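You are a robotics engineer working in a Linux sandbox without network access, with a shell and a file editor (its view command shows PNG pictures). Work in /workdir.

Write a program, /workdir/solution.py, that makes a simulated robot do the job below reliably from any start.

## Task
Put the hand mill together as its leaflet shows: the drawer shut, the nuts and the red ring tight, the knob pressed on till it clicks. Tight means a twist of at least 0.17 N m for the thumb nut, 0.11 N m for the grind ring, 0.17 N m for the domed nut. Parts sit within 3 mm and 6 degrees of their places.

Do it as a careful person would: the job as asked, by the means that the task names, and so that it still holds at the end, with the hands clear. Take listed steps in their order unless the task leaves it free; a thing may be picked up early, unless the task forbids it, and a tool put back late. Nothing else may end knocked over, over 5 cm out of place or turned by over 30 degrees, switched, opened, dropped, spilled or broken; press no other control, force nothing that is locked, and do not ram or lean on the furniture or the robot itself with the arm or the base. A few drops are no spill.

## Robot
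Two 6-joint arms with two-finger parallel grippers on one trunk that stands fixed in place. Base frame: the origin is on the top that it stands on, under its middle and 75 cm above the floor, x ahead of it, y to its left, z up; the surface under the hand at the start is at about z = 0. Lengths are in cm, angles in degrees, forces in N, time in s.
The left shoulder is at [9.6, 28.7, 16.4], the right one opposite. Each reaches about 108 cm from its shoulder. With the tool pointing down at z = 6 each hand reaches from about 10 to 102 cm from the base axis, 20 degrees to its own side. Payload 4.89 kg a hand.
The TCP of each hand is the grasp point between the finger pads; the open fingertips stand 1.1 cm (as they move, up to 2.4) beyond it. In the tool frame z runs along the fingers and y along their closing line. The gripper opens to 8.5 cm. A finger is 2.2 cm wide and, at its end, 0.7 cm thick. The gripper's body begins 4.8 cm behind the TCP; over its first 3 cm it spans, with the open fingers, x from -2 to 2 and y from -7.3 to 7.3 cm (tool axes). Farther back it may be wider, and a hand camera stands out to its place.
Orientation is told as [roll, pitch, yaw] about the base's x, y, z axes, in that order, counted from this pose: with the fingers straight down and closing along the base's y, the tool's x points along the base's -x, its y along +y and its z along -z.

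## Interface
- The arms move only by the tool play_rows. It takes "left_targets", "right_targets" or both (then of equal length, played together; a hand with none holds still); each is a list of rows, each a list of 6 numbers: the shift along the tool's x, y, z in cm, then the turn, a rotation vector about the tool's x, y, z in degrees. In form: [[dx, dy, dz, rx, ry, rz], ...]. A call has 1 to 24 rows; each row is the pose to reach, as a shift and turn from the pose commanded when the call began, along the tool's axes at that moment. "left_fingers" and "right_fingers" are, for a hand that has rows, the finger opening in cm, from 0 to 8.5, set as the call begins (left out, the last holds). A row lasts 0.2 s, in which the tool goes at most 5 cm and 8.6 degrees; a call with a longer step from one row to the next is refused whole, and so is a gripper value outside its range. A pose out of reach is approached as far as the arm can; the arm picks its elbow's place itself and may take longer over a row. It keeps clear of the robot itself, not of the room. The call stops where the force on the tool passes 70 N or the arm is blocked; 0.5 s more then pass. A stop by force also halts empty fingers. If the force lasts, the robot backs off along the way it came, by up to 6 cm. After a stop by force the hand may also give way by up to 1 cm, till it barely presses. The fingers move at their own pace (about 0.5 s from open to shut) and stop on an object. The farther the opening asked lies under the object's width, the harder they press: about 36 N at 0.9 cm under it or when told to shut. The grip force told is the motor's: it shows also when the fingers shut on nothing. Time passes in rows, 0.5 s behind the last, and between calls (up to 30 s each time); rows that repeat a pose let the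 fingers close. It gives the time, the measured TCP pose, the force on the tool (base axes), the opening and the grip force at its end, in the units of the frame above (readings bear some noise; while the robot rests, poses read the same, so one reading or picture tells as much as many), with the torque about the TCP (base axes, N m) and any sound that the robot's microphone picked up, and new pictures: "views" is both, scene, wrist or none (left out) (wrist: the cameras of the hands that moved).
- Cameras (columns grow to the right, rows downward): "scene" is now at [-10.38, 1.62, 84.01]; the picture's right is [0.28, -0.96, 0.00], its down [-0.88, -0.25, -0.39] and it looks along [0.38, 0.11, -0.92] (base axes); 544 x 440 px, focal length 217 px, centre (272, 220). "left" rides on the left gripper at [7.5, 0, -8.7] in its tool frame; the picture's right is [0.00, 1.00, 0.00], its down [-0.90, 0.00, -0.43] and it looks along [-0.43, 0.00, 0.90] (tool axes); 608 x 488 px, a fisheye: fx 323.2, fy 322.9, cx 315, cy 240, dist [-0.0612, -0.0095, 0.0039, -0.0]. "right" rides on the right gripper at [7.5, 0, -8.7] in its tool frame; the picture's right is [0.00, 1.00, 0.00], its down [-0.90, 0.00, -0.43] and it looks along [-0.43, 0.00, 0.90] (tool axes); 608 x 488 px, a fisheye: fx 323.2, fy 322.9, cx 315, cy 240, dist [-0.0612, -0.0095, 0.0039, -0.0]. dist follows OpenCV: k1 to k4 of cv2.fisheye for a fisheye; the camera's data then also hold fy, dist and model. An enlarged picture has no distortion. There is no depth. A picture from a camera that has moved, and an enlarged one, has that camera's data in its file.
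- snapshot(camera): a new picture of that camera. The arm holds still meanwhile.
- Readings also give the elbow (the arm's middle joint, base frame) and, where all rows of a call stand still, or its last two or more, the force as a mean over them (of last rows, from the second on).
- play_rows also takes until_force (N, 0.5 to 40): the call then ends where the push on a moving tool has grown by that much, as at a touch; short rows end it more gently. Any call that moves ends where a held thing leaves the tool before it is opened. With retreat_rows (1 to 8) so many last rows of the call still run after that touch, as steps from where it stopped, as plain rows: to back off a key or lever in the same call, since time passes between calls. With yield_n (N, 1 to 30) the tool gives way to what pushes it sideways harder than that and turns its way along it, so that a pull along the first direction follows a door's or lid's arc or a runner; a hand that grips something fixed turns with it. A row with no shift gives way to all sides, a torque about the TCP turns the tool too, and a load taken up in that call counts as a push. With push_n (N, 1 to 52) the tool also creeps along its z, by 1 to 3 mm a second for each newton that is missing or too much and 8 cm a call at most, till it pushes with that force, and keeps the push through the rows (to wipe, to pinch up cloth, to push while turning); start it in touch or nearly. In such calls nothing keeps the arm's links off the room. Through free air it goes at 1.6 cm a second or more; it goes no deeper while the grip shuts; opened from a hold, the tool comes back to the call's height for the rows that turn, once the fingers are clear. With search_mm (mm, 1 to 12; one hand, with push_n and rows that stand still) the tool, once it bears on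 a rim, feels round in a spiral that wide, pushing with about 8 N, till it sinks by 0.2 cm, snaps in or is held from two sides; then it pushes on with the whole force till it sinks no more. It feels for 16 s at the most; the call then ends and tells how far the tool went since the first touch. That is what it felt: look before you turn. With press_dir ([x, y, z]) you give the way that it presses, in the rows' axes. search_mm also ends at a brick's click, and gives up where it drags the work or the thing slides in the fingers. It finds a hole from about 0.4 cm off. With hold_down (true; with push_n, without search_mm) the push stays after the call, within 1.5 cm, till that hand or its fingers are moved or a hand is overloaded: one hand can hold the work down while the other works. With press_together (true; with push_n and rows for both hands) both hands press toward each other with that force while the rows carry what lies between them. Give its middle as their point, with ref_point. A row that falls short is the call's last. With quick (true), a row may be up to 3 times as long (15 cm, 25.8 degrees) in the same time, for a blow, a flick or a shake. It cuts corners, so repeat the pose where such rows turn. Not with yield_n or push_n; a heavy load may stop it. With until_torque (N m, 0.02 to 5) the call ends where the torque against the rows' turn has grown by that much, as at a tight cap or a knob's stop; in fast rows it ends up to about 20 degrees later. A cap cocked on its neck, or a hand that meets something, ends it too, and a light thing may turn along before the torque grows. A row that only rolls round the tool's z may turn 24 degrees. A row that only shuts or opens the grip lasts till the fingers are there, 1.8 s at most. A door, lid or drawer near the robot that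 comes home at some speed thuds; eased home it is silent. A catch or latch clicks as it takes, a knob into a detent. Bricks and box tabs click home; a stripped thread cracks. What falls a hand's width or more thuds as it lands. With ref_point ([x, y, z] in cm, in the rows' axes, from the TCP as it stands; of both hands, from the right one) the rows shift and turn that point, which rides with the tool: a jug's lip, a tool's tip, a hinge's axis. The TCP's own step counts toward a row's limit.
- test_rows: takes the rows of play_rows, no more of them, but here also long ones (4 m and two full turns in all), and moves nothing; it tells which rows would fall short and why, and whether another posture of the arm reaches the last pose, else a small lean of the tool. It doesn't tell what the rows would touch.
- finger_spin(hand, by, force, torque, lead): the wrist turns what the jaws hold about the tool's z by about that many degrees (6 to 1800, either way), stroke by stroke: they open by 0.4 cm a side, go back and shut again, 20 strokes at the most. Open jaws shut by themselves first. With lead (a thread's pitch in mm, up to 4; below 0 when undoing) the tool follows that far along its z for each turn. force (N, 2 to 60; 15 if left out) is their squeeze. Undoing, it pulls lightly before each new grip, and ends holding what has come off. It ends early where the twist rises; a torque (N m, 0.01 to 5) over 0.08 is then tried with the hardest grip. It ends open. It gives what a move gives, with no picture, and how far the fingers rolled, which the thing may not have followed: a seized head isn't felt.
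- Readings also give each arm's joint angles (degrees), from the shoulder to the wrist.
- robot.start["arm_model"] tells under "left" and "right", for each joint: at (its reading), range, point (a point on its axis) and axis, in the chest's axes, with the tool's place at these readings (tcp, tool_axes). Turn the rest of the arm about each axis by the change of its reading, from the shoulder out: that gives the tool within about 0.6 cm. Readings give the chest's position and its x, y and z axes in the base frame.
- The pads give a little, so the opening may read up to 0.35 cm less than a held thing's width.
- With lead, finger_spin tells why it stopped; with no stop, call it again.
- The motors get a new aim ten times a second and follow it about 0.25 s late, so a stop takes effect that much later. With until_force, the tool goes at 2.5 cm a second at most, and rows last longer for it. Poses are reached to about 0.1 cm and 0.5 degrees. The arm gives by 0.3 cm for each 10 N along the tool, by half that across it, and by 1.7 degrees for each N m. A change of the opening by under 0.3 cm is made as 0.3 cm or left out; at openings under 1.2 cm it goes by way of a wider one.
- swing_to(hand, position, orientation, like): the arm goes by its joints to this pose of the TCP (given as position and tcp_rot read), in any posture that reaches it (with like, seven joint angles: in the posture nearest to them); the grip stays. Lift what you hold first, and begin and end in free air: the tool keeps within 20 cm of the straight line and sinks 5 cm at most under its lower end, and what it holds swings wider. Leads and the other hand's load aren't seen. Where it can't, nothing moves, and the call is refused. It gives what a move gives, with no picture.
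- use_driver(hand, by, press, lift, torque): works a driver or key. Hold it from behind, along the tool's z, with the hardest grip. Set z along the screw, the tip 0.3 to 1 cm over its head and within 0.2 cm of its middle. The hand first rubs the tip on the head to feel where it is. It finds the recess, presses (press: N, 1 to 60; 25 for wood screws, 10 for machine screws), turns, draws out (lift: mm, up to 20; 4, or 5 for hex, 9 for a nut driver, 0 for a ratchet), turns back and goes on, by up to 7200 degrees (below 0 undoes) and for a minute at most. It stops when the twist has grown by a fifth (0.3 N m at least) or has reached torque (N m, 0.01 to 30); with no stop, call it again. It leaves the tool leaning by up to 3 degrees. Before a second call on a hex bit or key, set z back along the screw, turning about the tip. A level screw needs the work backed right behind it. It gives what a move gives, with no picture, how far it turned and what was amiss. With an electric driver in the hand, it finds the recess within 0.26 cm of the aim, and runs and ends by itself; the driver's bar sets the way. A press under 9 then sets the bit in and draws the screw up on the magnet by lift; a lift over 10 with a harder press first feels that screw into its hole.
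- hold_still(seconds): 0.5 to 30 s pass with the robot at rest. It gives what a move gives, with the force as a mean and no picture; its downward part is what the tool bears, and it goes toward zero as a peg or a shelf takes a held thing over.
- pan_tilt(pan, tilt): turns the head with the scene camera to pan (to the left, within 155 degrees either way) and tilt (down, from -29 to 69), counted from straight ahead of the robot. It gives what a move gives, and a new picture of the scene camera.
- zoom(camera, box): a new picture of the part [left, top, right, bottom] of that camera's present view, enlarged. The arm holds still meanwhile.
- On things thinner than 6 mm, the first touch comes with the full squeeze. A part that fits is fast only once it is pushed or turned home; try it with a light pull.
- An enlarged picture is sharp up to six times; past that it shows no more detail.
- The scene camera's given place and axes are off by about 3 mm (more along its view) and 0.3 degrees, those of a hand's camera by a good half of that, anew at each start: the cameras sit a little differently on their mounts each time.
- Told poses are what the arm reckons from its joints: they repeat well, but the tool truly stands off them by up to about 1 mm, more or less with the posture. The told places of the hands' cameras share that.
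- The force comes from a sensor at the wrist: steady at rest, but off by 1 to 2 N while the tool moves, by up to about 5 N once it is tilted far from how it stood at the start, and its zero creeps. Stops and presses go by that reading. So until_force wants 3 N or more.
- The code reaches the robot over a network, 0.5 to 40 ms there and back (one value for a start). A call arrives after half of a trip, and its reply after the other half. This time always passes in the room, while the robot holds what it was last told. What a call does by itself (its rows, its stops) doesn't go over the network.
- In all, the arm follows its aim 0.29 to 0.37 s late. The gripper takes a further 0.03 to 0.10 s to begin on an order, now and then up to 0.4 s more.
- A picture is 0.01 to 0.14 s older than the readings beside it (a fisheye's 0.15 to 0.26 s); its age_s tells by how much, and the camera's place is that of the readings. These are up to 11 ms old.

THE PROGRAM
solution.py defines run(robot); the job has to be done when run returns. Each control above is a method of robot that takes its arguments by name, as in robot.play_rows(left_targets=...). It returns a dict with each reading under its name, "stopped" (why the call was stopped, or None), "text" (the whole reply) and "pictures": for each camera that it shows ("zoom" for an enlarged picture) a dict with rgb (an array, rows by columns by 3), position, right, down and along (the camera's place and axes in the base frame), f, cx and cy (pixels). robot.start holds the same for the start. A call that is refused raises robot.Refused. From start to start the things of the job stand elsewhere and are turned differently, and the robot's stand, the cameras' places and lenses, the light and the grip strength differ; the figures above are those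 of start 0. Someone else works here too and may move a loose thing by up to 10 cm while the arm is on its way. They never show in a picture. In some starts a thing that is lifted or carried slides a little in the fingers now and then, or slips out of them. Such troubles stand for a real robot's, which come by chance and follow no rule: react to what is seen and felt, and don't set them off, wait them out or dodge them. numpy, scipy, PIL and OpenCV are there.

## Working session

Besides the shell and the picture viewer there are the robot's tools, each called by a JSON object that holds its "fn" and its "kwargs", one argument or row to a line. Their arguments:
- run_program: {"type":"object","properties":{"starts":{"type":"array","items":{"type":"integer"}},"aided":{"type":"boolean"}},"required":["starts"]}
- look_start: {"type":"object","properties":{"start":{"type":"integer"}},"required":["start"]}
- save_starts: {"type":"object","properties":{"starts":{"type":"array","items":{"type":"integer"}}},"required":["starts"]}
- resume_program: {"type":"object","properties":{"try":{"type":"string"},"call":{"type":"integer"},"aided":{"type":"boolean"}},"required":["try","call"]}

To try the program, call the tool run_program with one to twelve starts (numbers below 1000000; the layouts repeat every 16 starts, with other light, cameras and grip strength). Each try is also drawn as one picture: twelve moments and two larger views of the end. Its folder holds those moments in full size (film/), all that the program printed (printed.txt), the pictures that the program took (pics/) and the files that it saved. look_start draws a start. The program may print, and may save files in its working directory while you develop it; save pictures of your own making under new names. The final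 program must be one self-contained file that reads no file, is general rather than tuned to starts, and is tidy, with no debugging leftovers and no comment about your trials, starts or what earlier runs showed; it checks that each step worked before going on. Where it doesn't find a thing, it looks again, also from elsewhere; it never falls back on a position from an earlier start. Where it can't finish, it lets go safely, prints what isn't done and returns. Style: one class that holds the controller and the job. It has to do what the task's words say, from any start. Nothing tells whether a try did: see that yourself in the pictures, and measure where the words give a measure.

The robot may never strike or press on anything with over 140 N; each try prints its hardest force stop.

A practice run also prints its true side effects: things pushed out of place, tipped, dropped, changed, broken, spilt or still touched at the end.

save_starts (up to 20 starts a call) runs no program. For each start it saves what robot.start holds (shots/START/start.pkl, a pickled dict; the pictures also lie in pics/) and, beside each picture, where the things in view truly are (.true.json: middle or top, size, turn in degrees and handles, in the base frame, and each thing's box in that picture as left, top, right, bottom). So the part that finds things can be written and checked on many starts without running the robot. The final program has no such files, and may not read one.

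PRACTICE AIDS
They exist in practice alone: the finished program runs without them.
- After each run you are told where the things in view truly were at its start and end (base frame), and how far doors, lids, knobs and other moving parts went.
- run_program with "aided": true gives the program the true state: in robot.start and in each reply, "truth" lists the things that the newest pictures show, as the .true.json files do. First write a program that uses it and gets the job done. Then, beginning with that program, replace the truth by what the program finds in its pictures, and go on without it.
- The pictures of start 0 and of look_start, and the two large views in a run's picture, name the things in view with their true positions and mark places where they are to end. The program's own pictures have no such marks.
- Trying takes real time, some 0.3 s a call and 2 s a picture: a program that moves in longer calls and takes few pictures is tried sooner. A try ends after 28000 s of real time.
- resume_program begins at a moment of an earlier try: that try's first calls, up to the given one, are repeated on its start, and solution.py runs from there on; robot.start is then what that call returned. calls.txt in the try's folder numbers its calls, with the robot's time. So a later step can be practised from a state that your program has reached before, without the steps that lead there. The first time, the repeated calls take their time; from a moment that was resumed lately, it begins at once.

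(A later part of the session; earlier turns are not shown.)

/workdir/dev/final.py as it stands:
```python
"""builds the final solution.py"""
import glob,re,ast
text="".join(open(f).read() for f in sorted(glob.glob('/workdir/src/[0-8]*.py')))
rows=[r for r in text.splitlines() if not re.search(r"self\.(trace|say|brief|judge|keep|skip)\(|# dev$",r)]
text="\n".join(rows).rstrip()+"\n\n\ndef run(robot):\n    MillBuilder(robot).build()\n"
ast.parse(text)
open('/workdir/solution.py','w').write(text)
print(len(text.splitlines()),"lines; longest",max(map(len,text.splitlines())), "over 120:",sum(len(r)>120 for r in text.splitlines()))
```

{"fn": "resume_program", "kwargs": {
  "try": "066_start184",
  "call": 165,
  "aided": true
}}

```text
start 184: the program ran to its end; ended at 546 s after 44 calls; force stops 0; side effects: none; picture: runs/068_start184/film.png
truly, at the start (base frame, cm): mill case middle [35.4, 8.8, 6.9], turned 70.0 degrees; grounds drawer middle [19.3, 28.0, 1.9], turned 148.0 degrees; mill spindle middle [40.4, -22.7, 6.8], turned -94.0 degrees; cone burr middle [44.4, -25.8, 1.5], turned -144.0 degrees; ring burr middle [38.8, 29.1, 0.9], turned -43.0 degrees; bean hopper middle [32.3, 38.6, 2.1], turned 91.0 degrees; bearing bridge middle [33.9, 47.9, 0.9], turned 179.0 degrees; mill spring middle [17.6, -4.5, 0.6], turned -144.0 degrees; spring collar middle [47.8, -1.8, 0.4], turned 101.0 degrees; mill crank middle [19.5, 4.2, 1.1], turned 135.0 degrees; thumb nut middle [30.3, -28.6, 0.7], turned -158.0 degrees; thumb nut middle [47.8, 8.8, 0.7], turned 82.0 degrees; grind ring middle [45.6, 24.3, 0.7], turned -3.0 degrees; domed nut middle [30.4, -16.4, 2.3], turned 61.0 degrees; crank knob middle [25.4, -17.9, 1.5], turned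 43.0 degrees; pizza box lid flap middle [38.5, 58.5, 0.2], turned to 0.0 degrees (shut 90.0, open 0.0)
truly, at the end (base frame, cm): mill case middle [33.4, 9.7, 6.9], turned 111.0 degrees; grounds drawer middle [34.5, 10.1, 2.9], turned 111.0 degrees; mill spindle middle [33.4, 9.8, 11.8], turned -45.0 degrees; cone burr middle [44.4, -25.8, 1.5], turned -144.0 degrees; ring burr middle [38.8, 29.1, 0.9], turned -43.0 degrees; bean hopper middle [32.3, 38.6, 2.1], turned 91.0 degrees; bearing bridge middle [33.9, 47.9, 0.9], turned 179.0 degrees; mill spring middle [17.6, -4.5, 0.6], turned -144.0 degrees; spring collar middle [47.8, -1.8, 0.4], turned 101.0 degrees; mill crank middle [19.5, 4.2, 1.1], turned 135.0 degrees; thumb nut middle [30.3, -28.6, 0.7], turned -158.0 degrees; thumb nut middle [47.8, 8.8, 0.7], turned 82.0 degrees; grind ring middle [45.6, 24.3, 0.7], turned -3.0 degrees; domed nut middle [30.4, -16.4, 2.3], turned 61.0 degrees; crank knob middle [25.4, -17.9, 1.5], turned 43.0 degrees
truly, parts that move: pizza box lid flap turns from 90 (shut) to 0 (open) degrees: 0 at the start, 0 to 0 on the way, 0 at the end
trying again: there is no room to push the drawer
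The hand mill is put together.
```

{"fn": "resume_program", "kwargs": {
  "try": "066_start176",
  "call": 221,
  "aided": true
}}

```text
start 176: the program ran to its end; ended at 676 s after 45 calls; force stops 0; side effects: none; picture: runs/069_start176/film.png
truly, at the start (base frame, cm): mill case middle [32.0, 9.6, 6.9], turned -90.0 degrees; grounds drawer middle [14.9, 19.7, 1.9], turned 104.0 degrees; mill spindle middle [40.3, -19.5, 6.8], turned -90.0 degrees; cone burr middle [47.2, 18.5, 0.9], turned -140.0 degrees; ring burr middle [37.9, 22.3, 0.9], turned 6.0 degrees; bean hopper middle [17.6, 33.6, 2.1], turned 178.0 degrees; bearing bridge middle [30.9, 36.1, 0.9], turned 14.0 degrees; mill spring middle [33.9, -5.8, 2.0], turned 103.0 degrees; mill crank middle [46.4, -14.7, 1.1], turned 82.0 degrees; thumb nut middle [43.5, 3.4, 0.7], turned 156.0 degrees; grind ring middle [21.1, -12.1, 0.7], turned -67.0 degrees; domed nut middle [51.6, -1.8, 0.9], turned 15.0 degrees; crank knob middle [28.8, -26.1, 1.5], turned 108.0 degrees; dispenser tap leaflet middle [64.2, -50.0, 13.3], turned -90.0 degrees; hand mill leaflet middle [64.2, 13.0, 13.3], turned -90.0 degrees; mill parts board middle [34.8, -11.5, 1.1], turned -90.0 degrees
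truly, at the end (base frame, cm): mill case middle [32.1, 9.6, 6.9], turned -90.0 degrees; grounds drawer middle [30.9, 9.6, 2.9], turned -90.0 degrees; mill spindle middle [32.1, 9.6, 11.8], turned -50.0 degrees; cone burr middle [32.1, 9.6, 7.5], turned -118.0 degrees; ring burr middle [32.1, 9.6, 7.5], turned -7.0 degrees; bean hopper middle [32.1, 9.6, 9.7], turned 144.0 degrees; bearing bridge middle [32.0, 9.7, 12.7], turned 90.0 degrees; mill spring middle [33.9, -5.8, 2.0], turned 103.0 degrees; spring collar middle [12.6, -14.9, 0.4], turned -154.0 degrees; mill crank middle [46.4, -14.7, 1.1], turned 82.0 degrees; thumb nut middle [43.5, 3.4, 0.7], turned 156.0 degrees; thumb nut middle [22.7, 0.6, 0.7], turned 12.0 degrees; grind ring middle [21.1, -12.1, 0.7], turned -67.0 degrees; domed nut middle [51.6, -1.8, 0.9], turned 15.0 degrees; crank knob middle [28.8, -26.1, 1.5], turned 108.0 degrees; hand mill leaflet middle [64.2, 13.0, 13.3], turned -90.0 degrees
truly, parts that move: pizza box lid flap turns from 90 (shut) to 0 (open) degrees: 0 at the start, 0 to 0 on the way, 0 at the end; pizza box lid turns from 90 (shut) to 0 (open) degrees: 0 at the start, 0 to 0 on the way, 0 at the end; pizza box left lid wing turns from 90 (shut) to 0 (open) degrees: 0 at the start, 0 to 0 on the way, 0 at the end; pizza box right lid wing turns from 90 (shut) to 0 (open) degrees: 0 at the start, 0 to 0 on the way, 0 at the end
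The hand mill is put together.
```

```bash
cd /workdir; cut -c1-220 runs/067_start180/log.txt | head -28; echo; cut -c1-220 runs/068_start184/log.txt | head -16; echo;  cut -c1-220 runs/069_start176/log.txt | head -16
```

```text
#120 363s/102 STEP 2 make room
#130 387s/112 still there board [34.80 -6.55 -0.01 y-90.3 t0.0] 0.77
#130 387s/112 still there drawer [23.04 19.90 -0.02 y132.1 t0.1] 0.75
#130 387s/112 still there hopper [30.47 34.82 0.03 y-66.8 t0.0] 0.77
#130 387s/112 still there burr [41.11 29.02 0.01 y-135.7 t0.0] 0.76
#130 387s/113 candidates cone [24.76 4.73 0.00 y0.0 t0.0] 0.06 [16.96 25.96 -0.00 y0.0 t0.0] 0.01
#135 399s/120 judge cone 2 l [24.48 5.72 1.42 y-49.4 t112.2] score 0.23 lead 0.05 colour -0.00 | true err [ 0.25 15.52  0.22] yaw 143 tilt 0
#139 406s/125 judge cone 2 l [18.44 23.89 1.45 y-167.2 t62.5] score -0.08 lead 8.51 colour -0.00 | true err [ 5.83 -3.97 -0.57] yaw 143 tilt 0
#148 432s/135 candidates cone [24.09 20.74 0.41 y0.0 t0.0] 0.41 [17.56 25.74 -0.00 y0.0 t0.0] 0.02
#152 437s/140 judge cone 2 r [24.17 20.62 0.40 y27.5 t0.0] score 0.94 lead 0.68 colour 0.20 | true err [-0.07  0.08  0.  ] yaw 143 tilt 0
#152 437s/151 spot [44.31 16.16 0.03 y-71.9 t0.1] [('cone', True)] []
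#152 437s/151 shift cone right 0 [24.17 20.62 3.09 y-107.5 t180.0] [33.95 25.45 2.69 y-100.0 t180.0]
#154 454s/156 last look cone [24.19 20.62 0.40 y27.5 t0.0] share 0.67 moved [ 0.02 -0.01  0.  ] [ 0. -0. -0.] | true err [-0.09  0.08  0.  ] yaw 143 tilt 0
#159 462s/160 in hand cone [24.20 20.53 6.96 y72.5 t0.2] share 0.67 moved [-0.01 -0.   -0.  ] [-0.   -0.04 -0.  ] | true err [-0.    0.07 -0.06] yaw 143 tilt 0
#162 468s/163 lowered cone 0.02 [33.91, 25.52, 2.67] [0.0, -0.2, 80.0] F [0.7, 0.9, 0.6] T [-0.12, 0.09, 0.02] o 2.77 35.7
#169 479s/170 judge cone 2 r [33.94 25.49 0.00 y-48.3 t0.0] score 0.96 lead 0.78 colour 0.22 | true err [-0.04  0.01 -0.  ] yaw 150 tilt 0
#169 479s/170 STEP 3 put the drawer in
#169 479s/171 plan drawer left lean 0 [28.05 18.57 4.81 y42.0 t179.9] [35.37 17.78 6.07 y-161.9 t179.9]
#173 493s/176 last look drawer [22.97 19.98 -0.05 y131.9 t0.0] share 0.79 moved [-0.11  0.07 -0.01] [ 0.01  0.05 -0.1 ] | true err [0.16 0.02 0.06] yaw 132 tilt 0
#178 502s/180 in hand drawer [22.94 19.96 6.38 y132.0 t0.2] share 0.77 moved [-0.01 -0.02 -0.02] [ 0.31 -0.32  0.07] | true err [0.18 0.04 0.03] yaw 132 tilt 0
#181 509s/185 mill case [44.27 16.34 -0.00 y-71.7 t0.0] share 0.57 moved [-0.04  0.18 -0.03] [-0.08 -0.01  0.25] | true err [ 0.03 -0.14  0.04] yaw -72 tilt 0
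#183 512s/187 in hand drawer [32.90 12.63 1.15 y-71.6 t0.5] share 0.82 moved [-0.01  0.03  0.03] [-0.4  -0.23 -0.04] | true err [-0.04 -0.13  0.07] yaw -72 tilt 1
#185 519s/190 drawer in [35.39, 17.91, 6.09] [-0.1, 0.8, 18.4] F [-0.3, 0.4, -1.7] T [-0.05, -0.02, 0.0] o 0.42 32.5
#186 519s/191 mill case [44.21 16.32 -0.01 y-72.0 t0.0] share 0.55 moved [-0.06 -0.02 -0.01] [-0.    0.01 -0.29] | true err [ 0.09 -0.12  0.05] yaw -72 tilt 0
#188 523s/192 STEP 4 shut the drawer
#190 524s/193 mill case [44.19 16.26 -0.00 y-72.0 t0.0] share 0.70 moved [-0.02 -0.06  0.01] [ 0.   -0.   -0.05] | true err [ 0.11 -0.06  0.04] yaw -72 tilt 0
#191 524s/194 drawer gap drawer [39.36 14.70 0.98 y-72.0 t0.0] share 0.89 moved [ 0.04  0.08 -0.21] [ 0.1  -0.24 -0.36] | true err [ 0.   -0.02  0.03] yaw -72 tilt 0
#194 535s/198 pushed [36.01, 13.64, 4.52] [0.0, -19.8, 17.9] F [-4.4, -2.1, 0.7] T [0.09, 0.07, 0.04] o 0.0 26.0

#165 459s/138 STEP 4 shut the drawer
#168 467s/141 mill case [33.50 9.89 0.03 y111.1 t0.0] share 0.76 moved [-0.01 -0.03  0.02] [-0.    0.01  0.16] | true err [ 0.1  -0.09  0.01] yaw 111 tilt 0
#169 467s/142 drawer gap drawer [38.62 11.86 1.01 y111.1 t0.0] share 0.36 moved [-0.01  0.18 -0.18] [ 0.01 -0.12  1.55] | true err [ 0.24 -0.18  0.  ] yaw 109 tilt 0
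trying again: there is no room to push the drawer
#175 474s/145 mill case [33.52 9.89 0.02 y111.1 t0.0] share 0.76 moved [ 0.01  0.   -0.01] [ 0. -0.  0.] | true err [ 0.08 -0.09  0.02] yaw 111 tilt 0
#176 474s/146 drawer gap drawer [38.63 11.86 1.00 y111.1 t0.0] share 0.38 moved [ 0.  0. -0.] [0. 0. 0.] | true err [ 0.23 -0.19  0.01] yaw 109 tilt 0
#180 491s/154 pushed [41.53, 12.99, 4.62] [0.2, 19.7, 21.3] F [4.2, 0.8, 0.8] T [0.08, -0.04, 0.0] o 0.0 34.5
#184 502s/159 mill case [33.25 9.81 0.01 y110.9 t0.0] share 0.60 moved [-0.26 -0.08 -0.01] [-0.    0.   -0.17] | true err [ 0.15 -0.11  0.03] yaw 111 tilt 0
#185 502s/160 drawer gap drawer [33.51 9.91 0.99 y110.9 t0.0] share 0.64 moved [0. 0. 0.] [0. 0. 0.] | true err [ 0.15 -0.13  0.02] yaw 111 tilt 0
#185 502s/160 STEP 5 put the spindle in
#185 502s/161 plan spindle right lean 0 cost 0.0 [40.31 -22.59 10.90 y-102.6 t180.0] [33.25 9.81 15.92 y-54.1 t180.0]
#187 508s/163 last look spindle [40.29 -22.59 0.39 y107.4 t0.0] share 0.71 moved [-0.02  0.01 -0.  ] [ 0.04 -0.02 -0.  ] | true err [ 0.11 -0.11  0.01] yaw -94 tilt 0
#192 516s/168 in hand spindle [40.17 -22.58 6.91 y77.5 t0.2] share 0.82 moved [0.07 0.03 0.01] [-0.01 -0.2  -0.  ] | true err [ 0.12 -0.1  -0.01] yaw -94 tilt 0
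#194 521s/171 mill case [33.24 9.80 -0.01 y110.9 t0.0] share 0.87 moved [-0.01 -0.01 -0.02] [0.01 0.01 0.02] | true err [ 0.15 -0.1   0.05] yaw 111 tilt 0
#195 521s/172 in hand spindle [27.94 17.28 18.42 y125.7 t0.3] share 0.85 moved [-0.  0.  0.] [ 0.01  0.02 -0.  ] | true err [ 0.13 -0.05 -0.02] yaw -45 tilt 0
#199 528s/176 lowered spindle 0.78 [33.29, 9.88, 16.71] [0.2, 0.4, 125.8] F [0.2, -0.4, -0.8] T [0.01, -0.05, 0.01] o 0.99 44.0

#221 577s/195 STEP 8 put the hopper in
#221 577s/196 plan hopper left lean 30 cost 0.0 [17.49 33.67 3.82 y129.8 t150.0] [32.03 9.53 11.38 y90.4 t150.0]
#223 582s/198 last look hopper [17.53 33.57 0.05 y-20.3 t0.0] share 0.90 moved [ 0.06 -0.13 -0.  ] [ 0.02  0.01 -0.  ] | true err [ 0.07  0.03 -0.05] yaw 178 tilt 0
#228 591s/203 in hand hopper [17.48 33.63 5.20 y-50.5 t0.6] share 0.90 moved [-0.59  0.03  1.13] [-0.05  0.29 -0.  ] | true err [ 0.   -0.02 -0.1 ] yaw 179 tilt 1
#230 596s/206 mill case [31.99 9.59 0.02 y-89.6 t0.0] share 0.80 moved [-0.04  0.02  0.01] [-0.02  0.    0.04] | true err [0.11 0.01 0.02] yaw -90 tilt 0
#230 596s/206 tip spindle [31.99 9.59 5.40 y-89.6 t0.3] share 0.70 moved [-0.01 -0.   -0.01] [-0.17  0.09 -0.  ] | true err [ 0.1  -0.01 -0.  ] yaw -50 tilt 0
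#231 596s/207 in hand hopper [32.17 -2.42 20.24 y-89.6 t0.2] share 0.86 moved [-0.01  0.    0.01] [-0.03  0.06 -0.  ] | true err [ 0.02  0.02 -0.04] yaw 140 tilt 0
#237 614s/216 lowered hopper 0.15 [32.01, 9.43, 12.84] [0.2, 29.7, -89.5] F [0.0, -0.6, -0.1] T [0.05, 0.03, -0.01] o 7.73 30.4
#242 622s/220 mill case [32.03 9.59 0.03 y-89.6 t0.0] share 0.66 moved [ 0.04 -0.    0.01] [ 0.01 -0.   -0.06] | true err [0.07 0.01 0.01] yaw -90 tilt 0
#242 622s/220 tip spindle [32.03 9.59 5.40 y-89.6 t0.1] share 0.61 moved [ 0.01  0.   -0.01] [ 0.15 -0.03  0.  ] | true err [0.05 0.01 0.  ] yaw -50 tilt 0
#242 622s/220 sits hopper [32.03 9.58 7.68 y-89.6 t0.1] share 0.81 moved [-0.   -0.01  0.05] [-0.1  -0.01 -0.  ] | true err [ 0.07 -0.08 -0.08] yaw 144 tilt 0
#242 622s/220 STEP 9 put the bridge in
#242 622s/220 plan bridge right lean 0 cost 1.1 [30.79 36.15 2.72 y-165.6 t180.0] [32.04 9.59 14.50 y-89.6 t180.0]
#246 634s/225 last look bridge [30.81 36.15 0.06 y-165.6 t0.1] share 0.85 moved [ 0.02 -0.    0.01] [ 0.01 -0.03 -0.02] | true err [ 0.09 -0.05 -0.06] yaw 14 tilt 0
#251 642s/229 in hand bridge [30.74 36.22 6.57 y14.8 t0.4] share 0.90 moved [-0.01  0.   -0.02] [ 0.01 -0.14 -0.23] | true err [ 0.05 -0.01 -0.07] yaw 15 tilt 0
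#253 648s/234 mill case [32.04 9.61 0.03 y-89.5 t0.0] share 0.86 moved [0.01 0.03 0.  ] [ 0.   -0.02  0.16] | true err [ 0.06 -0.01  0.01] yaw -90 tilt 0
```

```bash
cd /workdir; python dev/final.py; cp solution.py /tmp/final_070.py; rm -rf /tmp/src_070; cp -r src /tmp/src_070; python -m pyflakes solution.py 2>&1 | head; df -h /workdir | tail -1
```

```text
2322 lines; longest 120 over 120: 0
python3.13: No module named pyflakes
/dev/vda        252G   63G   19G  77% /
```

{"fn": "run_program", "kwargs": {
  "starts": [3000,3001,3002,3003,3004,3005,3006,3007,3008,3009,3010,3011]
}}

```text
start 3000: the program ran to its end; ended at 1571 s after 690 calls; force stops 0; side effects: none; picture: runs/070_start3000/film.png
truly, at the start (base frame, cm): mill case middle [35.4, 8.8, 6.9], turned 70.0 degrees; grounds drawer middle [19.3, 28.0, 1.9], turned 148.0 degrees; mill spindle middle [40.4, -22.6, 6.8], turned -94.0 degrees; cone burr middle [44.5, -25.8, 1.5], turned -144.0 degrees; ring burr middle [38.7, 29.1, 0.9], turned -43.0 degrees; bean hopper middle [32.3, 38.6, 2.1], turned 91.0 degrees; bearing bridge middle [33.8, 47.9, 0.9], turned 179.0 degrees; mill spring middle [17.6, -4.5, 0.6], turned -144.0 degrees; spring collar middle [47.8, -1.8, 0.4], turned 101.0 degrees; mill crank middle [19.5, 4.2, 1.1], turned 135.0 degrees; thumb nut middle [30.3, -28.6, 0.7], turned -158.0 degrees; thumb nut middle [47.8, 8.8, 0.7], turned 82.0 degrees; grind ring middle [45.6, 24.3, 0.7], turned -3.0 degrees; domed nut middle [30.4, -16.4, 2.3], turned 61.0 degrees; crank knob middle [25.4, -17.9, 1.5], turned 43.0 degrees; hand mill leaflet middle [64.2, 6.8, 13.3], turned -90.0 degrees
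truly, at the end (base frame, cm): mill case middle [33.4, 9.8, 6.9], turned 111.0 degrees; grounds drawer middle [34.6, 10.2, 2.9], turned 111.0 degrees; mill spindle middle [33.4, 9.8, 11.8], turned 21.0 degrees; cone burr middle [33.4, 9.8, 7.5], turned -17.0 degrees; ring burr middle [33.4, 9.8, 7.5], turned -15.0 degrees; bean hopper middle [33.5, 9.8, 9.7], turned 62.0 degrees; bearing bridge middle [33.5, 9.7, 12.7], turned 111.0 degrees; mill spring middle [33.5, 9.7, 14.7], turned -122.0 degrees; spring collar middle [33.4, 9.8, 15.7], turned 117.0 degrees; mill crank middle [32.1, 13.3, 17.2], turned 111.0 degrees; thumb nut middle [35.3, 4.8, 13.3], turned 163.0 degrees; thumb nut middle [31.6, 14.7, 13.3], turned 77.0 degrees; grind ring middle [33.5, 9.7, 13.4], turned -24.0 degrees; domed nut middle [33.4, 9.8, 17.9], turned 138.0 degrees; crank knob middle [30.7, 16.9, 18.3], turned 44.0 degrees
truly, parts that move: pizza box lid flap turns from 90 (shut) to 0 (open) degrees: 0 at the start, 0 to 0 on the way, 0 at the end
trying again: there is no room to push the drawer
The hand mill is put together.

start 3001: the program ran to its end; ended at 1689 s after 756 calls; force stops 0; side effects: none; picture: runs/070_start3001/film.png
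truly, at the start (base frame, cm): mill case middle [31.6, 11.0, 6.9], turned -93.0 degrees; grounds drawer middle [26.6, 26.5, 1.9], turned -76.0 degrees; mill spindle middle [29.9, -19.9, 6.8], turned -78.0 degrees; cone burr middle [25.0, -5.8, 2.3], turned 72.0 degrees; ring burr middle [43.0, 16.1, 0.9], turned 87.0 degrees; bean hopper middle [46.2, 30.5, 2.1], turned -116.0 degrees; bearing bridge middle [24.4, 40.5, 0.9], turned -104.0 degrees; mill spring middle [39.4, -3.7, 0.6], turned 166.0 degrees; spring collar middle [45.2, 5.2, 0.4], turned 154.0 degrees; mill crank middle [20.8, 14.3, 1.1], turned -88.0 degrees; thumb nut middle [42.9, -24.9, 0.7], turned 103.0 degrees; thumb nut middle [17.8, -26.5, 0.7], turned 94.0 degrees; grind ring middle [50.2, 20.3, 0.7], turned -16.0 degrees; domed nut middle [45.3, -19.6, 0.9], turned -55.0 degrees; crank knob middle [15.4, -16.6, 2.9], turned -34.0 degrees; pizza box lid flap middle [38.5, 58.5, 0.2], turned to 0.0 degrees (shut 90.0, open 0.0)
truly, at the end (base frame, cm): mill case middle [31.8, 10.9, 6.9], turned -95.0 degrees; grounds drawer middle [30.6, 10.9, 2.9], turned -95.0 degrees; mill spindle middle [31.9, 10.8, 11.8], turned -95.0 degrees; cone burr middle [31.9, 10.9, 7.5], turned -17.0 degrees; ring burr middle [31.9, 10.8, 7.5], turned 119.0 degrees; bean hopper middle [31.9, 10.8, 9.7], turned -151.0 degrees; bearing bridge middle [31.9, 10.9, 12.7], turned 85.0 degrees; mill spring middle [31.9, 10.8, 14.7], turned -174.0 degrees; spring collar middle [31.9, 10.8, 15.7], turned 147.0 degrees; mill crank middle [31.5, 7.1, 17.2], turned -95.0 degrees; thumb nut middle [31.4, 5.6, 13.3], turned 118.0 degrees; thumb nut middle [32.3, 16.2, 13.3], turned -138.0 degrees; grind ring middle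 [31.9, 10.9, 13.4], turned -25.0 degrees; domed nut middle [31.8, 10.8, 17.9], turned -59.0 degrees; crank knob middle [31.1, 3.2, 18.3], turned -35.0 degrees
truly, parts that move: pizza box lid flap turns from 90 (shut) to 0 (open) degrees: 0 at the start, 0 to 0 on the way, 0 at the end
trying again: the left hand did not arrive: stopped in row 5 (left hand): the held thing left the tool; the commanded pose is now the measured one
The hand mill is put together.

start 3002: the program ran to its end; ended at 1460 s after 672 calls; force stops 0; side effects: none; picture: runs/070_start3002/film.png
truly, at the start (base frame, cm): mill case middle [37.8, 11.3, 6.9], turned -168.0 degrees; grounds drawer middle [20.0, 23.9, 1.9], turned -77.0 degrees; mill spindle middle [38.7, -21.9, 6.8], turned -95.0 degrees; cone burr middle [44.1, -9.4, 1.6], turned -146.0 degrees; ring burr middle [31.2, 46.1, 0.9], turned 126.0 degrees; bean hopper middle [21.5, 38.8, 2.1], turned 74.0 degrees; bearing bridge middle [40.4, 33.2, 0.9], turned -22.0 degrees; mill spring middle [39.3, -3.8, 2.0], turned -108.0 degrees; spring collar middle [15.0, -5.9, 0.4], turned -108.0 degrees; mill crank middle [19.8, 4.8, 1.1], turned -4.0 degrees; thumb nut middle [19.2, 9.9, 0.7], turned 176.0 degrees; thumb nut middle [46.1, -15.2, 0.7], turned -151.0 degrees; grind ring middle [50.9, 21.9, 0.7], turned -157.0 degrees; domed nut middle [51.0, -3.3, 0.9], turned 124.0 degrees; crank knob middle [21.7, -21.3, 1.3], turned -148.0 degrees; hand mill leaflet middle [64.2, 13.0, 13.3], turned -90.0 degrees
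truly, at the end (base frame, cm): mill case middle [37.7, 11.3, 6.9], turned -175.0 degrees; grounds drawer middle [37.7, 12.5, 2.9], turned -175.0 degrees; mill spindle middle [37.8, 11.3, 11.8], turned -84.0 degrees; cone burr middle [37.8, 11.3, 7.5], turned -152.0 degrees; ring burr middle [37.8, 11.2, 7.5], turned 55.0 degrees; bean hopper middle [37.8, 11.2, 9.7], turned 77.0 degrees; bearing bridge middle [37.8, 11.3, 12.7], turned 5.0 degrees; mill spring middle [37.8, 11.3, 14.7], turned -103.0 degrees; spring collar middle [37.7, 11.3, 15.8], turned -107.0 degrees; mill crank middle [34.1, 11.0, 17.2], turned -174.0 degrees; thumb nut middle [32.5, 10.8, 13.3], turned 142.0 degrees; thumb nut middle [43.0, 11.8, 13.3], turned -154.0 degrees; grind ring middle [37.8, 11.3, 13.4], turned -179.0 degrees; domed nut middle [37.7, 11.3, 17.9], turned 80.0 degrees; crank knob middle [30.2, 10.6, 18.3], turned 34.0 degrees
truly, parts that move: pizza box lid flap turns from 90 (shut) to 0 (open) degrees: 0 at the start, 0 to 0 on the way, 0 at the end
The hand mill is put together.

start 3003: the program ran to its end; ended at 1715 s after 748 calls; force stops 0; side effects: none; picture: runs/070_start3003/film.png
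truly, at the start (base frame, cm): mill case middle [14.4, 8.7, 6.9], turned 12.0 degrees; grounds drawer middle [-0.4, 14.5, 1.9], turned -175.0 degrees; mill spindle middle [30.3, -19.5, 6.8], turned -90.0 degrees; cone burr middle [26.1, 3.4, 0.9], turned -115.0 degrees; ring burr middle [30.1, 23.6, 0.9], turned 4.0 degrees; bean hopper middle [29.8, 13.8, 2.1], turned -119.0 degrees; bearing bridge middle [28.8, 33.7, 0.9], turned -22.0 degrees; mill spring middle [24.1, -29.5, 0.6], turned -132.0 degrees; spring collar middle [17.6, -11.2, 1.8], turned -64.0 degrees; mill crank middle [11.0, -13.2, 1.1], turned -107.0 degrees; thumb nut middle [42.0, -0.4, 0.7], turned 99.0 degrees; thumb nut middle [25.6, -17.8, 2.1], turned 8.0 degrees; grind ring middle [38.5, -11.7, 0.7], turned 27.0 degrees; domed nut middle [11.1, -4.2, 0.9], turned -149.0 degrees; crank knob middle [32.0, -25.5, 1.5], turned -156.0 degrees; hand mill leaflet middle [54.4, 9.4, 13.3], turned -90.0 degrees
truly, at the end (base frame, cm): mill case middle [33.3, 12.4, 6.9], turned -93.0 degrees; grounds drawer middle [32.0, 12.4, 2.9], turned -93.0 degrees; mill spindle middle [33.3, 12.4, 11.8], turned -92.0 degrees; cone burr middle [33.3, 12.4, 7.5], turned -93.0 degrees; ring burr middle [33.2, 12.3, 7.5], turned -101.0 degrees; bean hopper middle [33.2, 12.3, 9.7], turned 162.0 degrees; bearing bridge middle [33.3, 12.4, 12.7], turned 87.0 degrees; mill spring middle [33.3, 12.4, 14.7], turned -96.0 degrees; spring collar middle [33.2, 12.4, 15.7], turned -31.0 degrees; mill crank middle [33.1, 8.7, 17.2], turned -93.0 degrees; thumb nut middle [33.5, 17.7, 13.3], turned 107.0 degrees; thumb nut middle [33.0, 7.1, 13.3], turned 10.0 degrees; grind ring middle [33.3, 12.4, 13.4], turned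 54.0 degrees; domed nut middle [33.2, 12.4, 17.9], turned -149.0 degrees; crank knob middle [32.9, 4.8, 18.3], turned -165.0 degrees; dispenser tap leaflet middle [54.2, -50.0, 13.3], turned -90.0 degrees
truly, parts that move: pizza box lid flap turns from 90 (shut) to 0 (open) degrees: 0 at the start, 0 to 0 on the way, 0 at the end
trying again: the knob was missed
The hand mill is put together.

start 3004: the program ran to its end; ended at 2658 s after 1167 calls; force stops 1, the hardest at 98 N; side effects: none; picture: runs/070_start3004/film.png
truly, at the start (base frame, cm): mill case middle [21.1, 30.3, 6.9], turned 144.0 degrees; grounds drawer middle [26.0, 51.2, 1.9], turned 108.0 degrees; mill spindle middle [40.3, 0.5, 6.8], turned -90.0 degrees; cone burr middle [48.0, 41.1, 0.9], turned 31.0 degrees; ring burr middle [46.6, 53.1, 0.9], turned -75.0 degrees; bean hopper middle [11.1, 61.5, 2.1], turned -113.0 degrees; bearing bridge middle [39.9, 61.2, 0.9], turned 174.0 degrees; mill spring middle [38.9, 25.6, 0.6], turned -156.0 degrees; spring collar middle [41.9, 39.8, 0.4], turned -175.0 degrees; mill crank middle [47.7, 21.9, 1.1], turned -71.0 degrees; thumb nut middle [32.0, 14.6, 2.1], turned 31.0 degrees; thumb nut middle [21.0, 1.3, 0.7], turned -41.0 degrees; grind ring middle [45.4, -3.8, 0.7], turned -21.0 degrees; domed nut middle [31.7, -3.3, 1.1], turned 169.0 degrees; crank knob middle [24.9, -4.2, 1.5], turned -83.0 degrees; mill parts board middle [34.8, 8.5, 1.1], turned -90.0 degrees
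truly, at the end (base frame, cm): mill case middle [59.7, 9.9, 6.0], turned -59.0 degrees; grounds drawer middle [57.3, 8.5, 8.7], turned -59.0 degrees; mill spindle middle [64.3, 12.8, 3.5], turned -142.0 degrees; cone burr middle [62.7, 11.9, 4.1], turned -114.0 degrees; ring burr middle [60.2, 10.2, 5.6], turned -82.0 degrees; bean hopper middle [61.9, 11.2, 4.6], turned -74.0 degrees; bearing bridge middle [64.3, 12.7, 3.5], turned -59.0 degrees; spring collar middle [67.5, 14.6, 2.0], turned -62.0 degrees; mill crank middle [70.5, 12.0, 1.8], turned -62.0 degrees; thumb nut middle [62.1, 17.5, 3.3], turned 97.0 degrees; thumb nut middle [67.5, 8.4, 3.3], turned -134.0 degrees; grind ring middle [64.8, 13.0, 3.2], turned 115.0 degrees; domed nut middle [69.3, 15.5, 1.3], turned -92.0 degrees; crank knob middle [73.3, 9.1, 1.6], turned -152.0 degrees; hand mill leaflet middle [65.4, 37.3, 13.3], turned -90.0 degrees; dispenser tap leaflet middle [64.2, -30.0, 13.3], turned -90.0 degrees
truly, parts that move: pizza box lid flap turns from 90 (shut) to 0 (open) degrees: 0 at the start, 0 to 0 on the way, 0 at the end
trying again: the drawer was met too early
trying again: the knob does not click
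trying again: the left hand did not arrive: stopped in row 2 (left hand): the force on the tool passed its limit at 98 N (the readings are from after the stop); the commanded pose is now the measured one
trying again: the left hand did not arrive: None
trying again: the knob is nowhere to be seen
trying again: the left hand did not arrive: stopped in row 3 (left hand): the held thing left the tool; the commanded pose is now the measured one
trying again: the knob is nowhere to be seen
trying again: the knob is nowhere to be seen
Stopped because the knob is nowhere to be seen. Not done: press the knob on; set the crank along the bridge; see that the drawer is shut.

start 3005: the program ran to its end; ended at 1454 s after 656 calls; force stops 0; side effects: none; picture: runs/070_start3005/film.png
truly, at the start (base frame, cm): mill case middle [36.7, 10.9, 6.9], turned 178.0 degrees; grounds drawer middle [16.2, 28.5, 1.9], turned 48.0 degrees; mill spindle middle [45.5, -20.9, 6.8], turned -79.0 degrees; cone burr middle [38.3, 26.3, 0.9], turned -123.0 degrees; ring burr middle [23.7, 40.6, 0.9], turned 49.0 degrees; bean hopper middle [15.0, 7.8, 2.1], turned -65.0 degrees; bearing bridge middle [37.8, 35.3, 0.9], turned 131.0 degrees; mill spring middle [47.9, 21.3, 0.6], turned 56.0 degrees; spring collar middle [21.4, -23.8, 0.4], turned 9.0 degrees; mill crank middle [18.6, -4.4, 1.1], turned -34.0 degrees; thumb nut middle [38.4, -29.4, 0.7], turned -99.0 degrees; thumb nut middle [47.9, 2.7, 0.7], turned 177.0 degrees; grind ring middle [50.2, 27.3, 0.7], turned 77.0 degrees; domed nut middle [35.0, -20.8, 2.3], turned -21.0 degrees; crank knob middle [19.0, -17.5, 1.5], turned -89.0 degrees; pizza box lid flap middle [38.5, 58.5, 0.2], turned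 to 0.0 degrees (shut 90.0, open 0.0)
truly, at the end (base frame, cm): mill case middle [36.9, 10.7, 6.9], turned 176.0 degrees; grounds drawer middle [36.9, 11.9, 2.9], turned 176.0 degrees; mill spindle middle [36.9, 10.7, 11.8], turned -94.0 degrees; cone burr middle [36.8, 10.7, 7.5], turned 116.0 degrees; ring burr middle [36.8, 10.7, 7.5], turned -30.0 degrees; bean hopper middle [36.8, 10.8, 9.7], turned -7.0 degrees; bearing bridge middle [36.9, 10.7, 12.7], turned -4.0 degrees; mill spring middle [36.9, 10.7, 14.7], turned 32.0 degrees; spring collar middle [36.9, 10.7, 15.7], turned 51.0 degrees; mill crank middle [33.2, 11.0, 17.2], turned 176.0 degrees; thumb nut middle [42.1, 10.3, 13.3], turned -23.0 degrees; thumb nut middle [31.6, 11.1, 13.3], turned 172.0 degrees; grind ring middle [36.9, 10.7, 13.4], turned 62.0 degrees; domed nut middle [36.9, 10.7, 17.9], turned -28.0 degrees; crank knob middle [29.3, 11.3, 18.3], turned -96.0 degrees
truly, parts that move: pizza box lid flap turns from 90 (shut) to 0 (open) degrees: 0 at the start, 0 to 0 on the way, 0 at the end
The hand mill is put together.

start 3006: the program ran to its end; ended at 1730 s after 747 calls; force stops 0; side effects: none; picture: runs/070_start3006/film.png
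truly, at the start (base frame, cm): mill case middle [38.6, 22.3, 6.9], turned -174.0 degrees; grounds drawer middle [21.9, 17.6, 1.9], turned -56.0 degrees; mill spindle middle [40.3, -14.5, 6.8], turned -90.0 degrees; cone burr middle [39.6, -5.9, 2.3], turned 29.0 degrees; ring burr middle [24.1, 36.1, 0.9], turned 147.0 degrees; bean hopper middle [26.5, 45.1, 2.1], turned 175.0 degrees; bearing bridge middle [50.6, 49.9, 0.9], turned 64.0 degrees; mill spring middle [53.9, -11.6, 0.6], turned -70.0 degrees; spring collar middle [48.4, 4.1, 0.4], turned 132.0 degrees; mill crank middle [24.9, -16.1, 1.1], turned 111.0 degrees; thumb nut middle [41.8, 5.7, 1.1], turned 0.0 degrees; thumb nut middle [32.3, -19.8, 0.7], turned -60.0 degrees; grind ring middle [19.9, -4.2, 0.7], turned -19.0 degrees; domed nut middle [21.9, -6.7, 0.9], turned 142.0 degrees; crank knob middle [45.4, -20.8, 1.5], turned -40.0 degrees; hand mill leaflet middle [63.2, 21.0, 13.3], turned -89.0 degrees
truly, at the end (base frame, cm): mill case middle [38.8, 22.1, 6.9], turned -177.0 degrees; grounds drawer middle [38.7, 23.3, 2.9], turned -177.0 degrees; mill spindle middle [38.8, 22.1, 11.8], turned -86.0 degrees; cone burr middle [38.8, 22.0, 7.5], turned 37.0 degrees; ring burr middle [38.9, 22.1, 7.5], turned 82.0 degrees; bean hopper middle [38.9, 22.1, 9.7], turned 165.0 degrees; bearing bridge middle [38.9, 22.1, 12.7], turned 4.0 degrees; mill spring middle [38.9, 22.1, 14.7], turned -37.0 degrees; spring collar middle [38.8, 22.1, 15.7], turned 144.0 degrees; mill crank middle [35.1, 21.8, 17.2], turned -177.0 degrees; thumb nut middle [44.1, 22.3, 13.3], turned -100.0 degrees; thumb nut middle [33.5, 21.8, 13.3], turned -22.0 degrees; grind ring middle [38.9, 22.1, 13.4], turned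 53.0 degrees; domed nut middle [38.8, 22.1, 17.9], turned 152.0 degrees; crank knob middle [31.2, 21.6, 18.3], turned 32.0 degrees; dispenser tap leaflet middle [64.2, -45.0, 13.3], turned -90.0 degrees
truly, parts that move: pizza box lid flap turns from 90 (shut) to 0 (open) degrees: 0 at the start, 0 to 0 on the way, 0 at the end
trying again: the cone was missed
The hand mill is put together.

start 3007: the program ran to its end; ended at 1685 s after 757 calls; force stops 0; side effects: none; picture: runs/070_start3007/film.png
truly, at the start (base frame, cm): mill case middle [36.8, 10.1, 6.9], turned 138.0 degrees; grounds drawer middle [23.2, 32.2, 1.9], turned 26.0 degrees; mill spindle middle [38.7, -21.1, 6.8], turned -90.0 degrees; cone burr middle [50.2, -7.1, 0.9], turned -29.0 degrees; ring burr middle [22.1, 44.6, 0.9], turned -66.0 degrees; bean hopper middle [21.0, 5.1, 2.1], turned -63.0 degrees; bearing bridge middle [57.7, 38.5, 0.9], turned -178.0 degrees; mill spring middle [26.3, -22.9, 2.0], turned -135.0 degrees; spring collar middle [51.2, -18.9, 0.4], turned 88.0 degrees; mill crank middle [21.2, -14.0, 1.1], turned -55.0 degrees; thumb nut middle [46.0, -1.9, 0.7], turned -15.0 degrees; thumb nut middle [49.1, 12.4, 0.7], turned -109.0 degrees; grind ring middle [22.6, -5.4, 0.7], turned 31.0 degrees; domed nut middle [37.1, -15.0, 2.3], turned 127.0 degrees; crank knob middle [32.8, -23.2, 2.9], turned 70.0 degrees; hand mill leaflet middle [64.2, 13.0, 13.3], turned -90.0 degrees
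truly, at the end (base frame, cm): mill case middle [36.7, 9.8, 6.9], turned 136.0 degrees; grounds drawer middle [37.4, 10.8, 2.9], turned 136.0 degrees; mill spindle middle [36.6, 9.8, 11.8], turned -44.0 degrees; cone burr middle [36.6, 9.8, 7.5], turned 37.0 degrees; ring burr middle [36.6, 9.9, 7.5], turned -8.0 degrees; bean hopper middle [36.6, 10.0, 9.7], turned -57.0 degrees; bearing bridge middle [36.7, 9.8, 12.7], turned 136.0 degrees; mill spring middle [36.7, 9.8, 14.7], turned -78.0 degrees; spring collar middle [36.7, 9.9, 15.7], turned 125.0 degrees; mill crank middle [33.9, 12.4, 17.2], turned 136.0 degrees; thumb nut middle [40.5, 6.2, 13.3], turned -34.0 degrees; thumb nut middle [32.9, 13.5, 13.3], turned -119.0 degrees; grind ring middle [36.7, 9.8, 13.4], turned 19.0 degrees; domed nut middle [36.6, 9.9, 17.9], turned 16.0 degrees; crank knob middle [31.1, 15.1, 18.3], turned 27.0 degrees; hand mill leaflet middle [64.2, 13.0, 13.3], turned -90.0 degrees
truly, parts that move: pizza box lid flap turns from 90 (shut) to 0 (open) degrees: 0 at the start, 0 to 0 on the way, 0 at the end
trying again: the burr did not come up
trying again: the knob is not where it was
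The hand mill is put together.

start 3008: the program ran to its end; ended at 1407 s after 620 calls; force stops 0; side effects: none; picture: runs/070_start3008/film.png
truly, at the start (base frame, cm): mill case middle [32.0, 9.6, 6.9], turned -90.0 degrees; grounds drawer middle [14.9, 19.7, 1.9], turned 104.0 degrees; mill spindle middle [40.3, -19.5, 6.8], turned -90.0 degrees; cone burr middle [47.2, 18.5, 0.9], turned -140.0 degrees; ring burr middle [37.9, 22.3, 0.9], turned 6.0 degrees; bearing bridge middle [30.9, 36.1, 0.9], turned 14.0 degrees; mill spring middle [33.9, -5.8, 2.0], turned 103.0 degrees; mill crank middle [46.4, -14.7, 1.1], turned 82.0 degrees; thumb nut middle [43.5, 3.4, 0.7], turned 156.0 degrees; grind ring middle [21.1, -12.1, 0.7], turned -67.0 degrees; domed nut middle [51.6, -1.8, 0.9], turned 15.0 degrees; crank knob middle [28.8, -26.1, 1.5], turned 108.0 degrees; dispenser tap leaflet middle [64.2, -50.0, 13.3], turned -90.0 degrees; hand mill leaflet middle [64.2, 13.0, 13.3], turned -90.0 degrees; mill parts board middle [34.8, -11.5, 1.1], turned -90.0 degrees
truly, at the end (base frame, cm): mill case middle [32.1, 9.7, 6.9], turned -94.0 degrees; grounds drawer middle [30.9, 9.8, 2.9], turned -94.0 degrees; mill spindle middle [32.1, 9.7, 11.8], turned -94.0 degrees; cone burr middle [32.1, 9.7, 7.5], turned -145.0 degrees; ring burr middle [32.1, 9.7, 7.5], turned -4.0 degrees; bean hopper middle [32.2, 9.7, 9.7], turned 161.0 degrees; bearing bridge middle [32.1, 9.7, 12.7], turned 86.0 degrees; mill spring middle [32.1, 9.7, 14.7], turned 115.0 degrees; spring collar middle [32.2, 9.7, 15.7], turned -114.0 degrees; mill crank middle [31.9, 6.0, 17.2], turned -94.0 degrees; thumb nut middle [32.5, 15.0, 13.3],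 turned 124.0 degrees; thumb nut middle [31.7, 4.4, 13.3], turned -26.0 degrees; grind ring middle [32.1, 9.7, 13.4], turned -35.0 degrees; domed nut middle [32.1, 9.6, 17.9], turned -22.0 degrees; crank knob middle [31.6, 2.1, 18.3], turned 94.0 degrees
truly, parts that move: pizza box lid flap turns from 90 (shut) to 0 (open) degrees: 0 at the start, 0 to 0 on the way, 0 at the end
trying again: the crank is not where it was
The hand mill is put together.

start 3009: the program ran to its end; ended at 1522 s after 687 calls; force stops 0; side effects: none; picture: runs/070_start3009/film.png
truly, at the start (base frame, cm): mill case middle [32.4, 13.8, 6.9], turned -85.0 degrees; grounds drawer middle [21.6, 30.5, 1.9], turned 150.0 degrees; mill spindle middle [38.4, -15.1, 6.8], turned -89.0 degrees; cone burr middle [51.1, 17.5, 0.9], turned -118.0 degrees; ring burr middle [43.6, 27.3, 0.9], turned -126.0 degrees; bean hopper middle [27.8, 48.3, 2.1], turned 74.0 degrees; bearing bridge middle [50.7, 47.8, 0.9], turned 161.0 degrees; mill spring middle [32.8, -26.7, 0.6], turned -32.0 degrees; spring collar middle [37.1, -28.7, 0.4], turned -89.0 degrees; mill crank middle [48.9, -18.7, 1.1], turned -111.0 degrees; thumb nut middle [40.9, -1.6, 2.1], turned -121.0 degrees; thumb nut middle [27.7, -7.8, 2.1], turned 16.0 degrees; grind ring middle [22.1, -12.6, 0.7], turned -175.0 degrees; domed nut middle [49.6, 6.5, 0.9], turned 43.0 degrees; crank knob middle [41.9, -24.1, 1.5], turned -176.0 degrees; hand mill leaflet middle [64.2, 18.0, 13.3], turned -90.0 degrees
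truly, at the end (base frame, cm): mill case middle [32.5, 13.8, 6.9], turned -87.0 degrees; grounds drawer middle [31.3, 13.8, 2.9], turned -87.0 degrees; mill spindle middle [32.6, 13.8, 11.8], turned -87.0 degrees; cone burr middle [32.6, 13.8, 7.5], turned -69.0 degrees; ring burr middle [32.6, 13.8, 7.5], turned -103.0 degrees; bean hopper middle [32.6, 13.7, 9.7], turned 15.0 degrees; bearing bridge middle [32.6, 13.9, 12.7], turned 93.0 degrees; mill spring middle [32.6, 13.8, 14.7], turned 90.0 degrees; spring collar middle [32.6, 13.8, 15.7], turned -158.0 degrees; mill crank middle [32.7, 10.1, 17.2], turned -88.0 degrees; thumb nut middle [32.8, 8.5, 13.3], turned -143.0 degrees; thumb nut middle [32.3, 19.1, 13.3], turned 17.0 degrees; grind ring middle [32.6, 13.9, 13.4], turned 173.0 degrees; domed nut middle [32.6, 13.8, 17.9], turned 0.0 degrees; crank knob middle [32.9, 6.2, 18.3], turned 177.0 degrees; dispenser tap leaflet middle [64.2, -45.0, 13.3], turned -90.0 degrees
truly, parts that move: pizza box lid flap turns from 90 (shut) to 0 (open) degrees: 0 at the start, 0 to 0 on the way, 0 at the end
trying again: the spring was missed
The hand mill is put together.

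start 3010: the program ran to its end; ended at 1718 s after 761 calls; force stops 0; side effects: none; picture: runs/070_start3010/film.png
truly, at the start (base frame, cm): mill case middle [26.7, 14.5, 6.9], turned 97.0 degrees; grounds drawer middle [42.7, 14.1, 1.9], turned 103.0 degrees; mill spindle middle [42.8, -14.8, 6.8], turned -93.0 degrees; cone burr middle [40.3, 31.6, 0.9], turned 156.0 degrees; ring burr middle [39.5, 42.2, 0.9], turned -154.0 degrees; bean hopper middle [22.4, 48.8, 2.1], turned 51.0 degrees; bearing bridge middle [32.0, 33.2, 0.9], turned -89.0 degrees; mill spring middle [21.6, -2.0, 0.6], turned 30.0 degrees; spring collar middle [23.9, -23.0, 0.4], turned -23.0 degrees; mill crank middle [38.1, -24.8, 1.1], turned 45.0 degrees; thumb nut middle [50.9, -3.1, 0.7], turned -159.0 degrees; thumb nut middle [45.4, -21.0, 0.7], turned 7.0 degrees; grind ring middle [21.1, 26.7, 0.7], turned -76.0 degrees; domed nut middle [19.1, 2.4, 0.9], turned 80.0 degrees; crank knob middle [36.8, -3.2, 2.9], turned 59.0 degrees; mill parts board middle [37.6, -6.6, 1.1], turned -93.0 degrees
truly, at the end (base frame, cm): mill case middle [26.5, 14.8, 6.9], turned 94.0 degrees; grounds drawer middle [27.7, 15.0, 2.9], turned 94.0 degrees; mill spindle middle [26.4, 14.8, 11.8], turned 4.0 degrees; cone burr middle [26.5, 14.8, 7.5], turned -108.0 degrees; ring burr middle [26.5, 14.8, 7.5], turned -148.0 degrees; bean hopper middle [26.6, 14.8, 9.7], turned 2.0 degrees; bearing bridge middle [26.4, 14.7, 12.7], turned -86.0 degrees; mill spring middle [26.4, 14.7, 14.7], turned 28.0 degrees; spring collar middle [26.4, 14.8, 15.7], turned 21.0 degrees; mill crank middle [26.1, 18.5, 17.2], turned 94.0 degrees; thumb nut middle [26.1, 20.1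, 13.3], turned 164.0 degrees; thumb nut middle [26.9, 9.5, 13.3], turned 18.0 degrees; grind ring middle [26.4, 14.7, 13.4], turned -40.0 degrees; domed nut middle [26.4, 14.8, 17.9], turned 134.0 degrees; crank knob middle [25.8, 22.4, 18.3], turned 131.0 degrees; dispenser tap leaflet middle [64.2, -45.0, 13.3], turned -90.0 degrees
truly, parts that move: pizza box lid flap turns from 90 (shut) to 0 (open) degrees: 0 at the start, 0 to 0 on the way, 0 at the end
trying again: the second nut was missed
The hand mill is put together.

start 3011: the program ran to its end; ended at 1587 s after 693 calls; force stops 0; side effects: none; picture: runs/070_start3011/film.png
truly, at the start (base frame, cm): mill case middle [39.4, 17.4, 6.9], turned 149.0 degrees; grounds drawer middle [18.6, 25.0, 1.9], turned 123.0 degrees; mill spindle middle [37.3, -23.8, 6.8], turned -92.0 degrees; cone burr middle [20.7, 7.8, 0.9], turned 108.0 degrees; ring burr middle [36.9, 42.8, 0.9], turned -115.0 degrees; bean hopper middle [27.6, 43.2, 2.1], turned -159.0 degrees; bearing bridge middle [49.2, 40.4, 0.9], turned 93.0 degrees; mill spring middle [21.5, 15.3, 0.6], turned 159.0 degrees; spring collar middle [21.4, -11.4, 0.4], turned 167.0 degrees; mill crank middle [48.8, -4.8, 1.1], turned 48.0 degrees; thumb nut middle [25.8, -27.6, 0.7], turned -168.0 degrees; thumb nut middle [22.8, -0.9, 0.7], turned 7.0 degrees; grind ring middle [32.2, -10.4, 2.1], turned -176.0 degrees; domed nut middle [39.8, -18.6, 2.3], turned -167.0 degrees; crank knob middle [30.1, 4.6, 1.5], turned -160.0 degrees; hand mill leaflet middle [64.1, 19.9, 13.3], turned -89.0 degrees
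truly, at the end (base frame, cm): mill case middle [39.3, 17.2, 6.9], turned 147.0 degrees; grounds drawer middle [40.0, 18.2, 2.9], turned 147.0 degrees; mill spindle middle [39.3, 17.2, 11.8], turned -122.0 degrees; cone burr middle [39.3, 17.2, 7.5], turned 172.0 degrees; ring burr middle [39.3, 17.2, 7.5], turned -45.0 degrees; bean hopper middle [39.2, 17.3, 9.7], turned -159.0 degrees; bearing bridge middle [39.4, 17.2, 12.7], turned -33.0 degrees; mill spring middle [39.4, 17.2, 14.7], turned 134.0 degrees; spring collar middle [39.4, 17.2, 15.7], turned 170.0 degrees; mill crank middle [36.2, 19.2, 17.2], turned 148.0 degrees; thumb nut middle [34.9, 20.1, 13.3], turned -119.0 degrees; thumb nut middle [43.8, 14.3, 13.3], turned -25.0 degrees; grind ring middle [39.4, 17.2, 13.4], turned 140.0 degrees; domed nut middle [39.4, 17.2, 17.9], turned -168.0 degrees; crank knob middle [33.0, 21.3, 18.4], turned 166.0 degrees; hand mill leaflet middle [64.1, 19.9, 13.3], turned -89.0 degrees
truly, parts that move: pizza box lid flap turns from 90 (shut) to 0 (open) degrees: 0 at the start, 0 to 0 on the way, 0 at the end
trying again: the left hand did not arrive: stopped in row 5 (left hand): the held thing left the tool; the commanded pose is now the measured one
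trying again: the cone was missed
The hand mill is put together.
```

```bash
cd /workdir; ls runs/070_start3004 runs/070_start3004/film; ls runs/070_start3004/pics | wc -l; sed -n '/def press_knob/,$p' src/55_screw.py; grep -n "" runs/070_start3004/calls.txt | sed -n '1,3p'
```

```text
runs/070_start3004:
calls.txt
film
film.png
pics
printed.txt
solution.py

runs/070_start3004/film:
00_0s.png
01_51s.png
02_108s.png
03_247s.png
04_394s.png
05_633s.png
06_873s.png
07_1075s.png
08_1321s.png
09_1816s.png
10_2241s.png
11_2658s.png
666
    def press_knob(self):
        """Sets the knob on the crank's pin and presses till it clicks."""
        hand = self.bring("knob")
        self.heard, zero = "", self.force(hand)[2]
        for _ in range(25):
            self.nudge(hand, -0.12 * Z)
            self.brief(hand, "press")
            if self.heard or self.force(hand)[2] - zero > 32:
                break
        if not any(sound in self.heard for sound in ("snap", "click")):
            raise RuntimeError("the knob does not click")
        knob = self.load[hand]
        self.nudge(hand, (PLACES["knob"][1] - 0.5 - (self.tool(hand) @ knob.grip)[2, 3]) * Z, 0.2)
        self.leave(hand, PLACES["knob"][1])

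    def turn_crank(self):
        """Turns the crank by its knob to lie along the bridge, as the leaflet draws it."""
        case, crank, knob = (self.things[name] for name in ("case", "crank", "knob"))
        width, obstacles = BANDS["knob"][1] + 0.35, self.obstacles(["crank", "knob"])

        def arc(side):
            yaws = np.linspace(self.crank_yaw, -np.sign(self.crank_yaw) * 1.3, int(abs(self.crank_yaw) / 6) + 2)
            places = carry(case.pose, CRANK_ARM * heading(yaws) + (18.2 + fingertip(width)) * Z)
            return [hand_pose(place, yaw_of(case.pose) + yaw + side) for place, yaw in zip(places, yaws)]
        for hand, side in itertools.product(sorted(HANDS, key=self.is_parked), (0, 180)):
            joints = joints_for(hand, arc(side))
            room = self.room(hand, joints, width, obstacles, None, self.parked[OTHER[hand]].balls)
            if room.min() > 0.5 and np.ptp(joints[:, 5]) < 200:
                self.park(OTHER[hand])
                self.travel(hand, shifted(arc(side)[0], 3.5 * Z), width + 1.2)
                self.glide(hand, arc(side)[0], 0.8, until_force=8)
                self.set_fingers(hand, width)
                self.play(hand, [*arc(side), arc(side)[-1]])
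                self.set_fingers(hand, width + 1.2)
                self.nudge(hand, 5 * Z, 1.5)
                for thing in (crank, knob):
                    thing.pose = turned(thing.pose, -self.crank_yaw * Z, case.pose[:3, 3])
                self.crank_yaw, self.way_out[hand] = 0, None
                return

1:1 2.8 s play_rows
2:2 6.2 s play_rows
3:3 7.5 s pan_tilt
```

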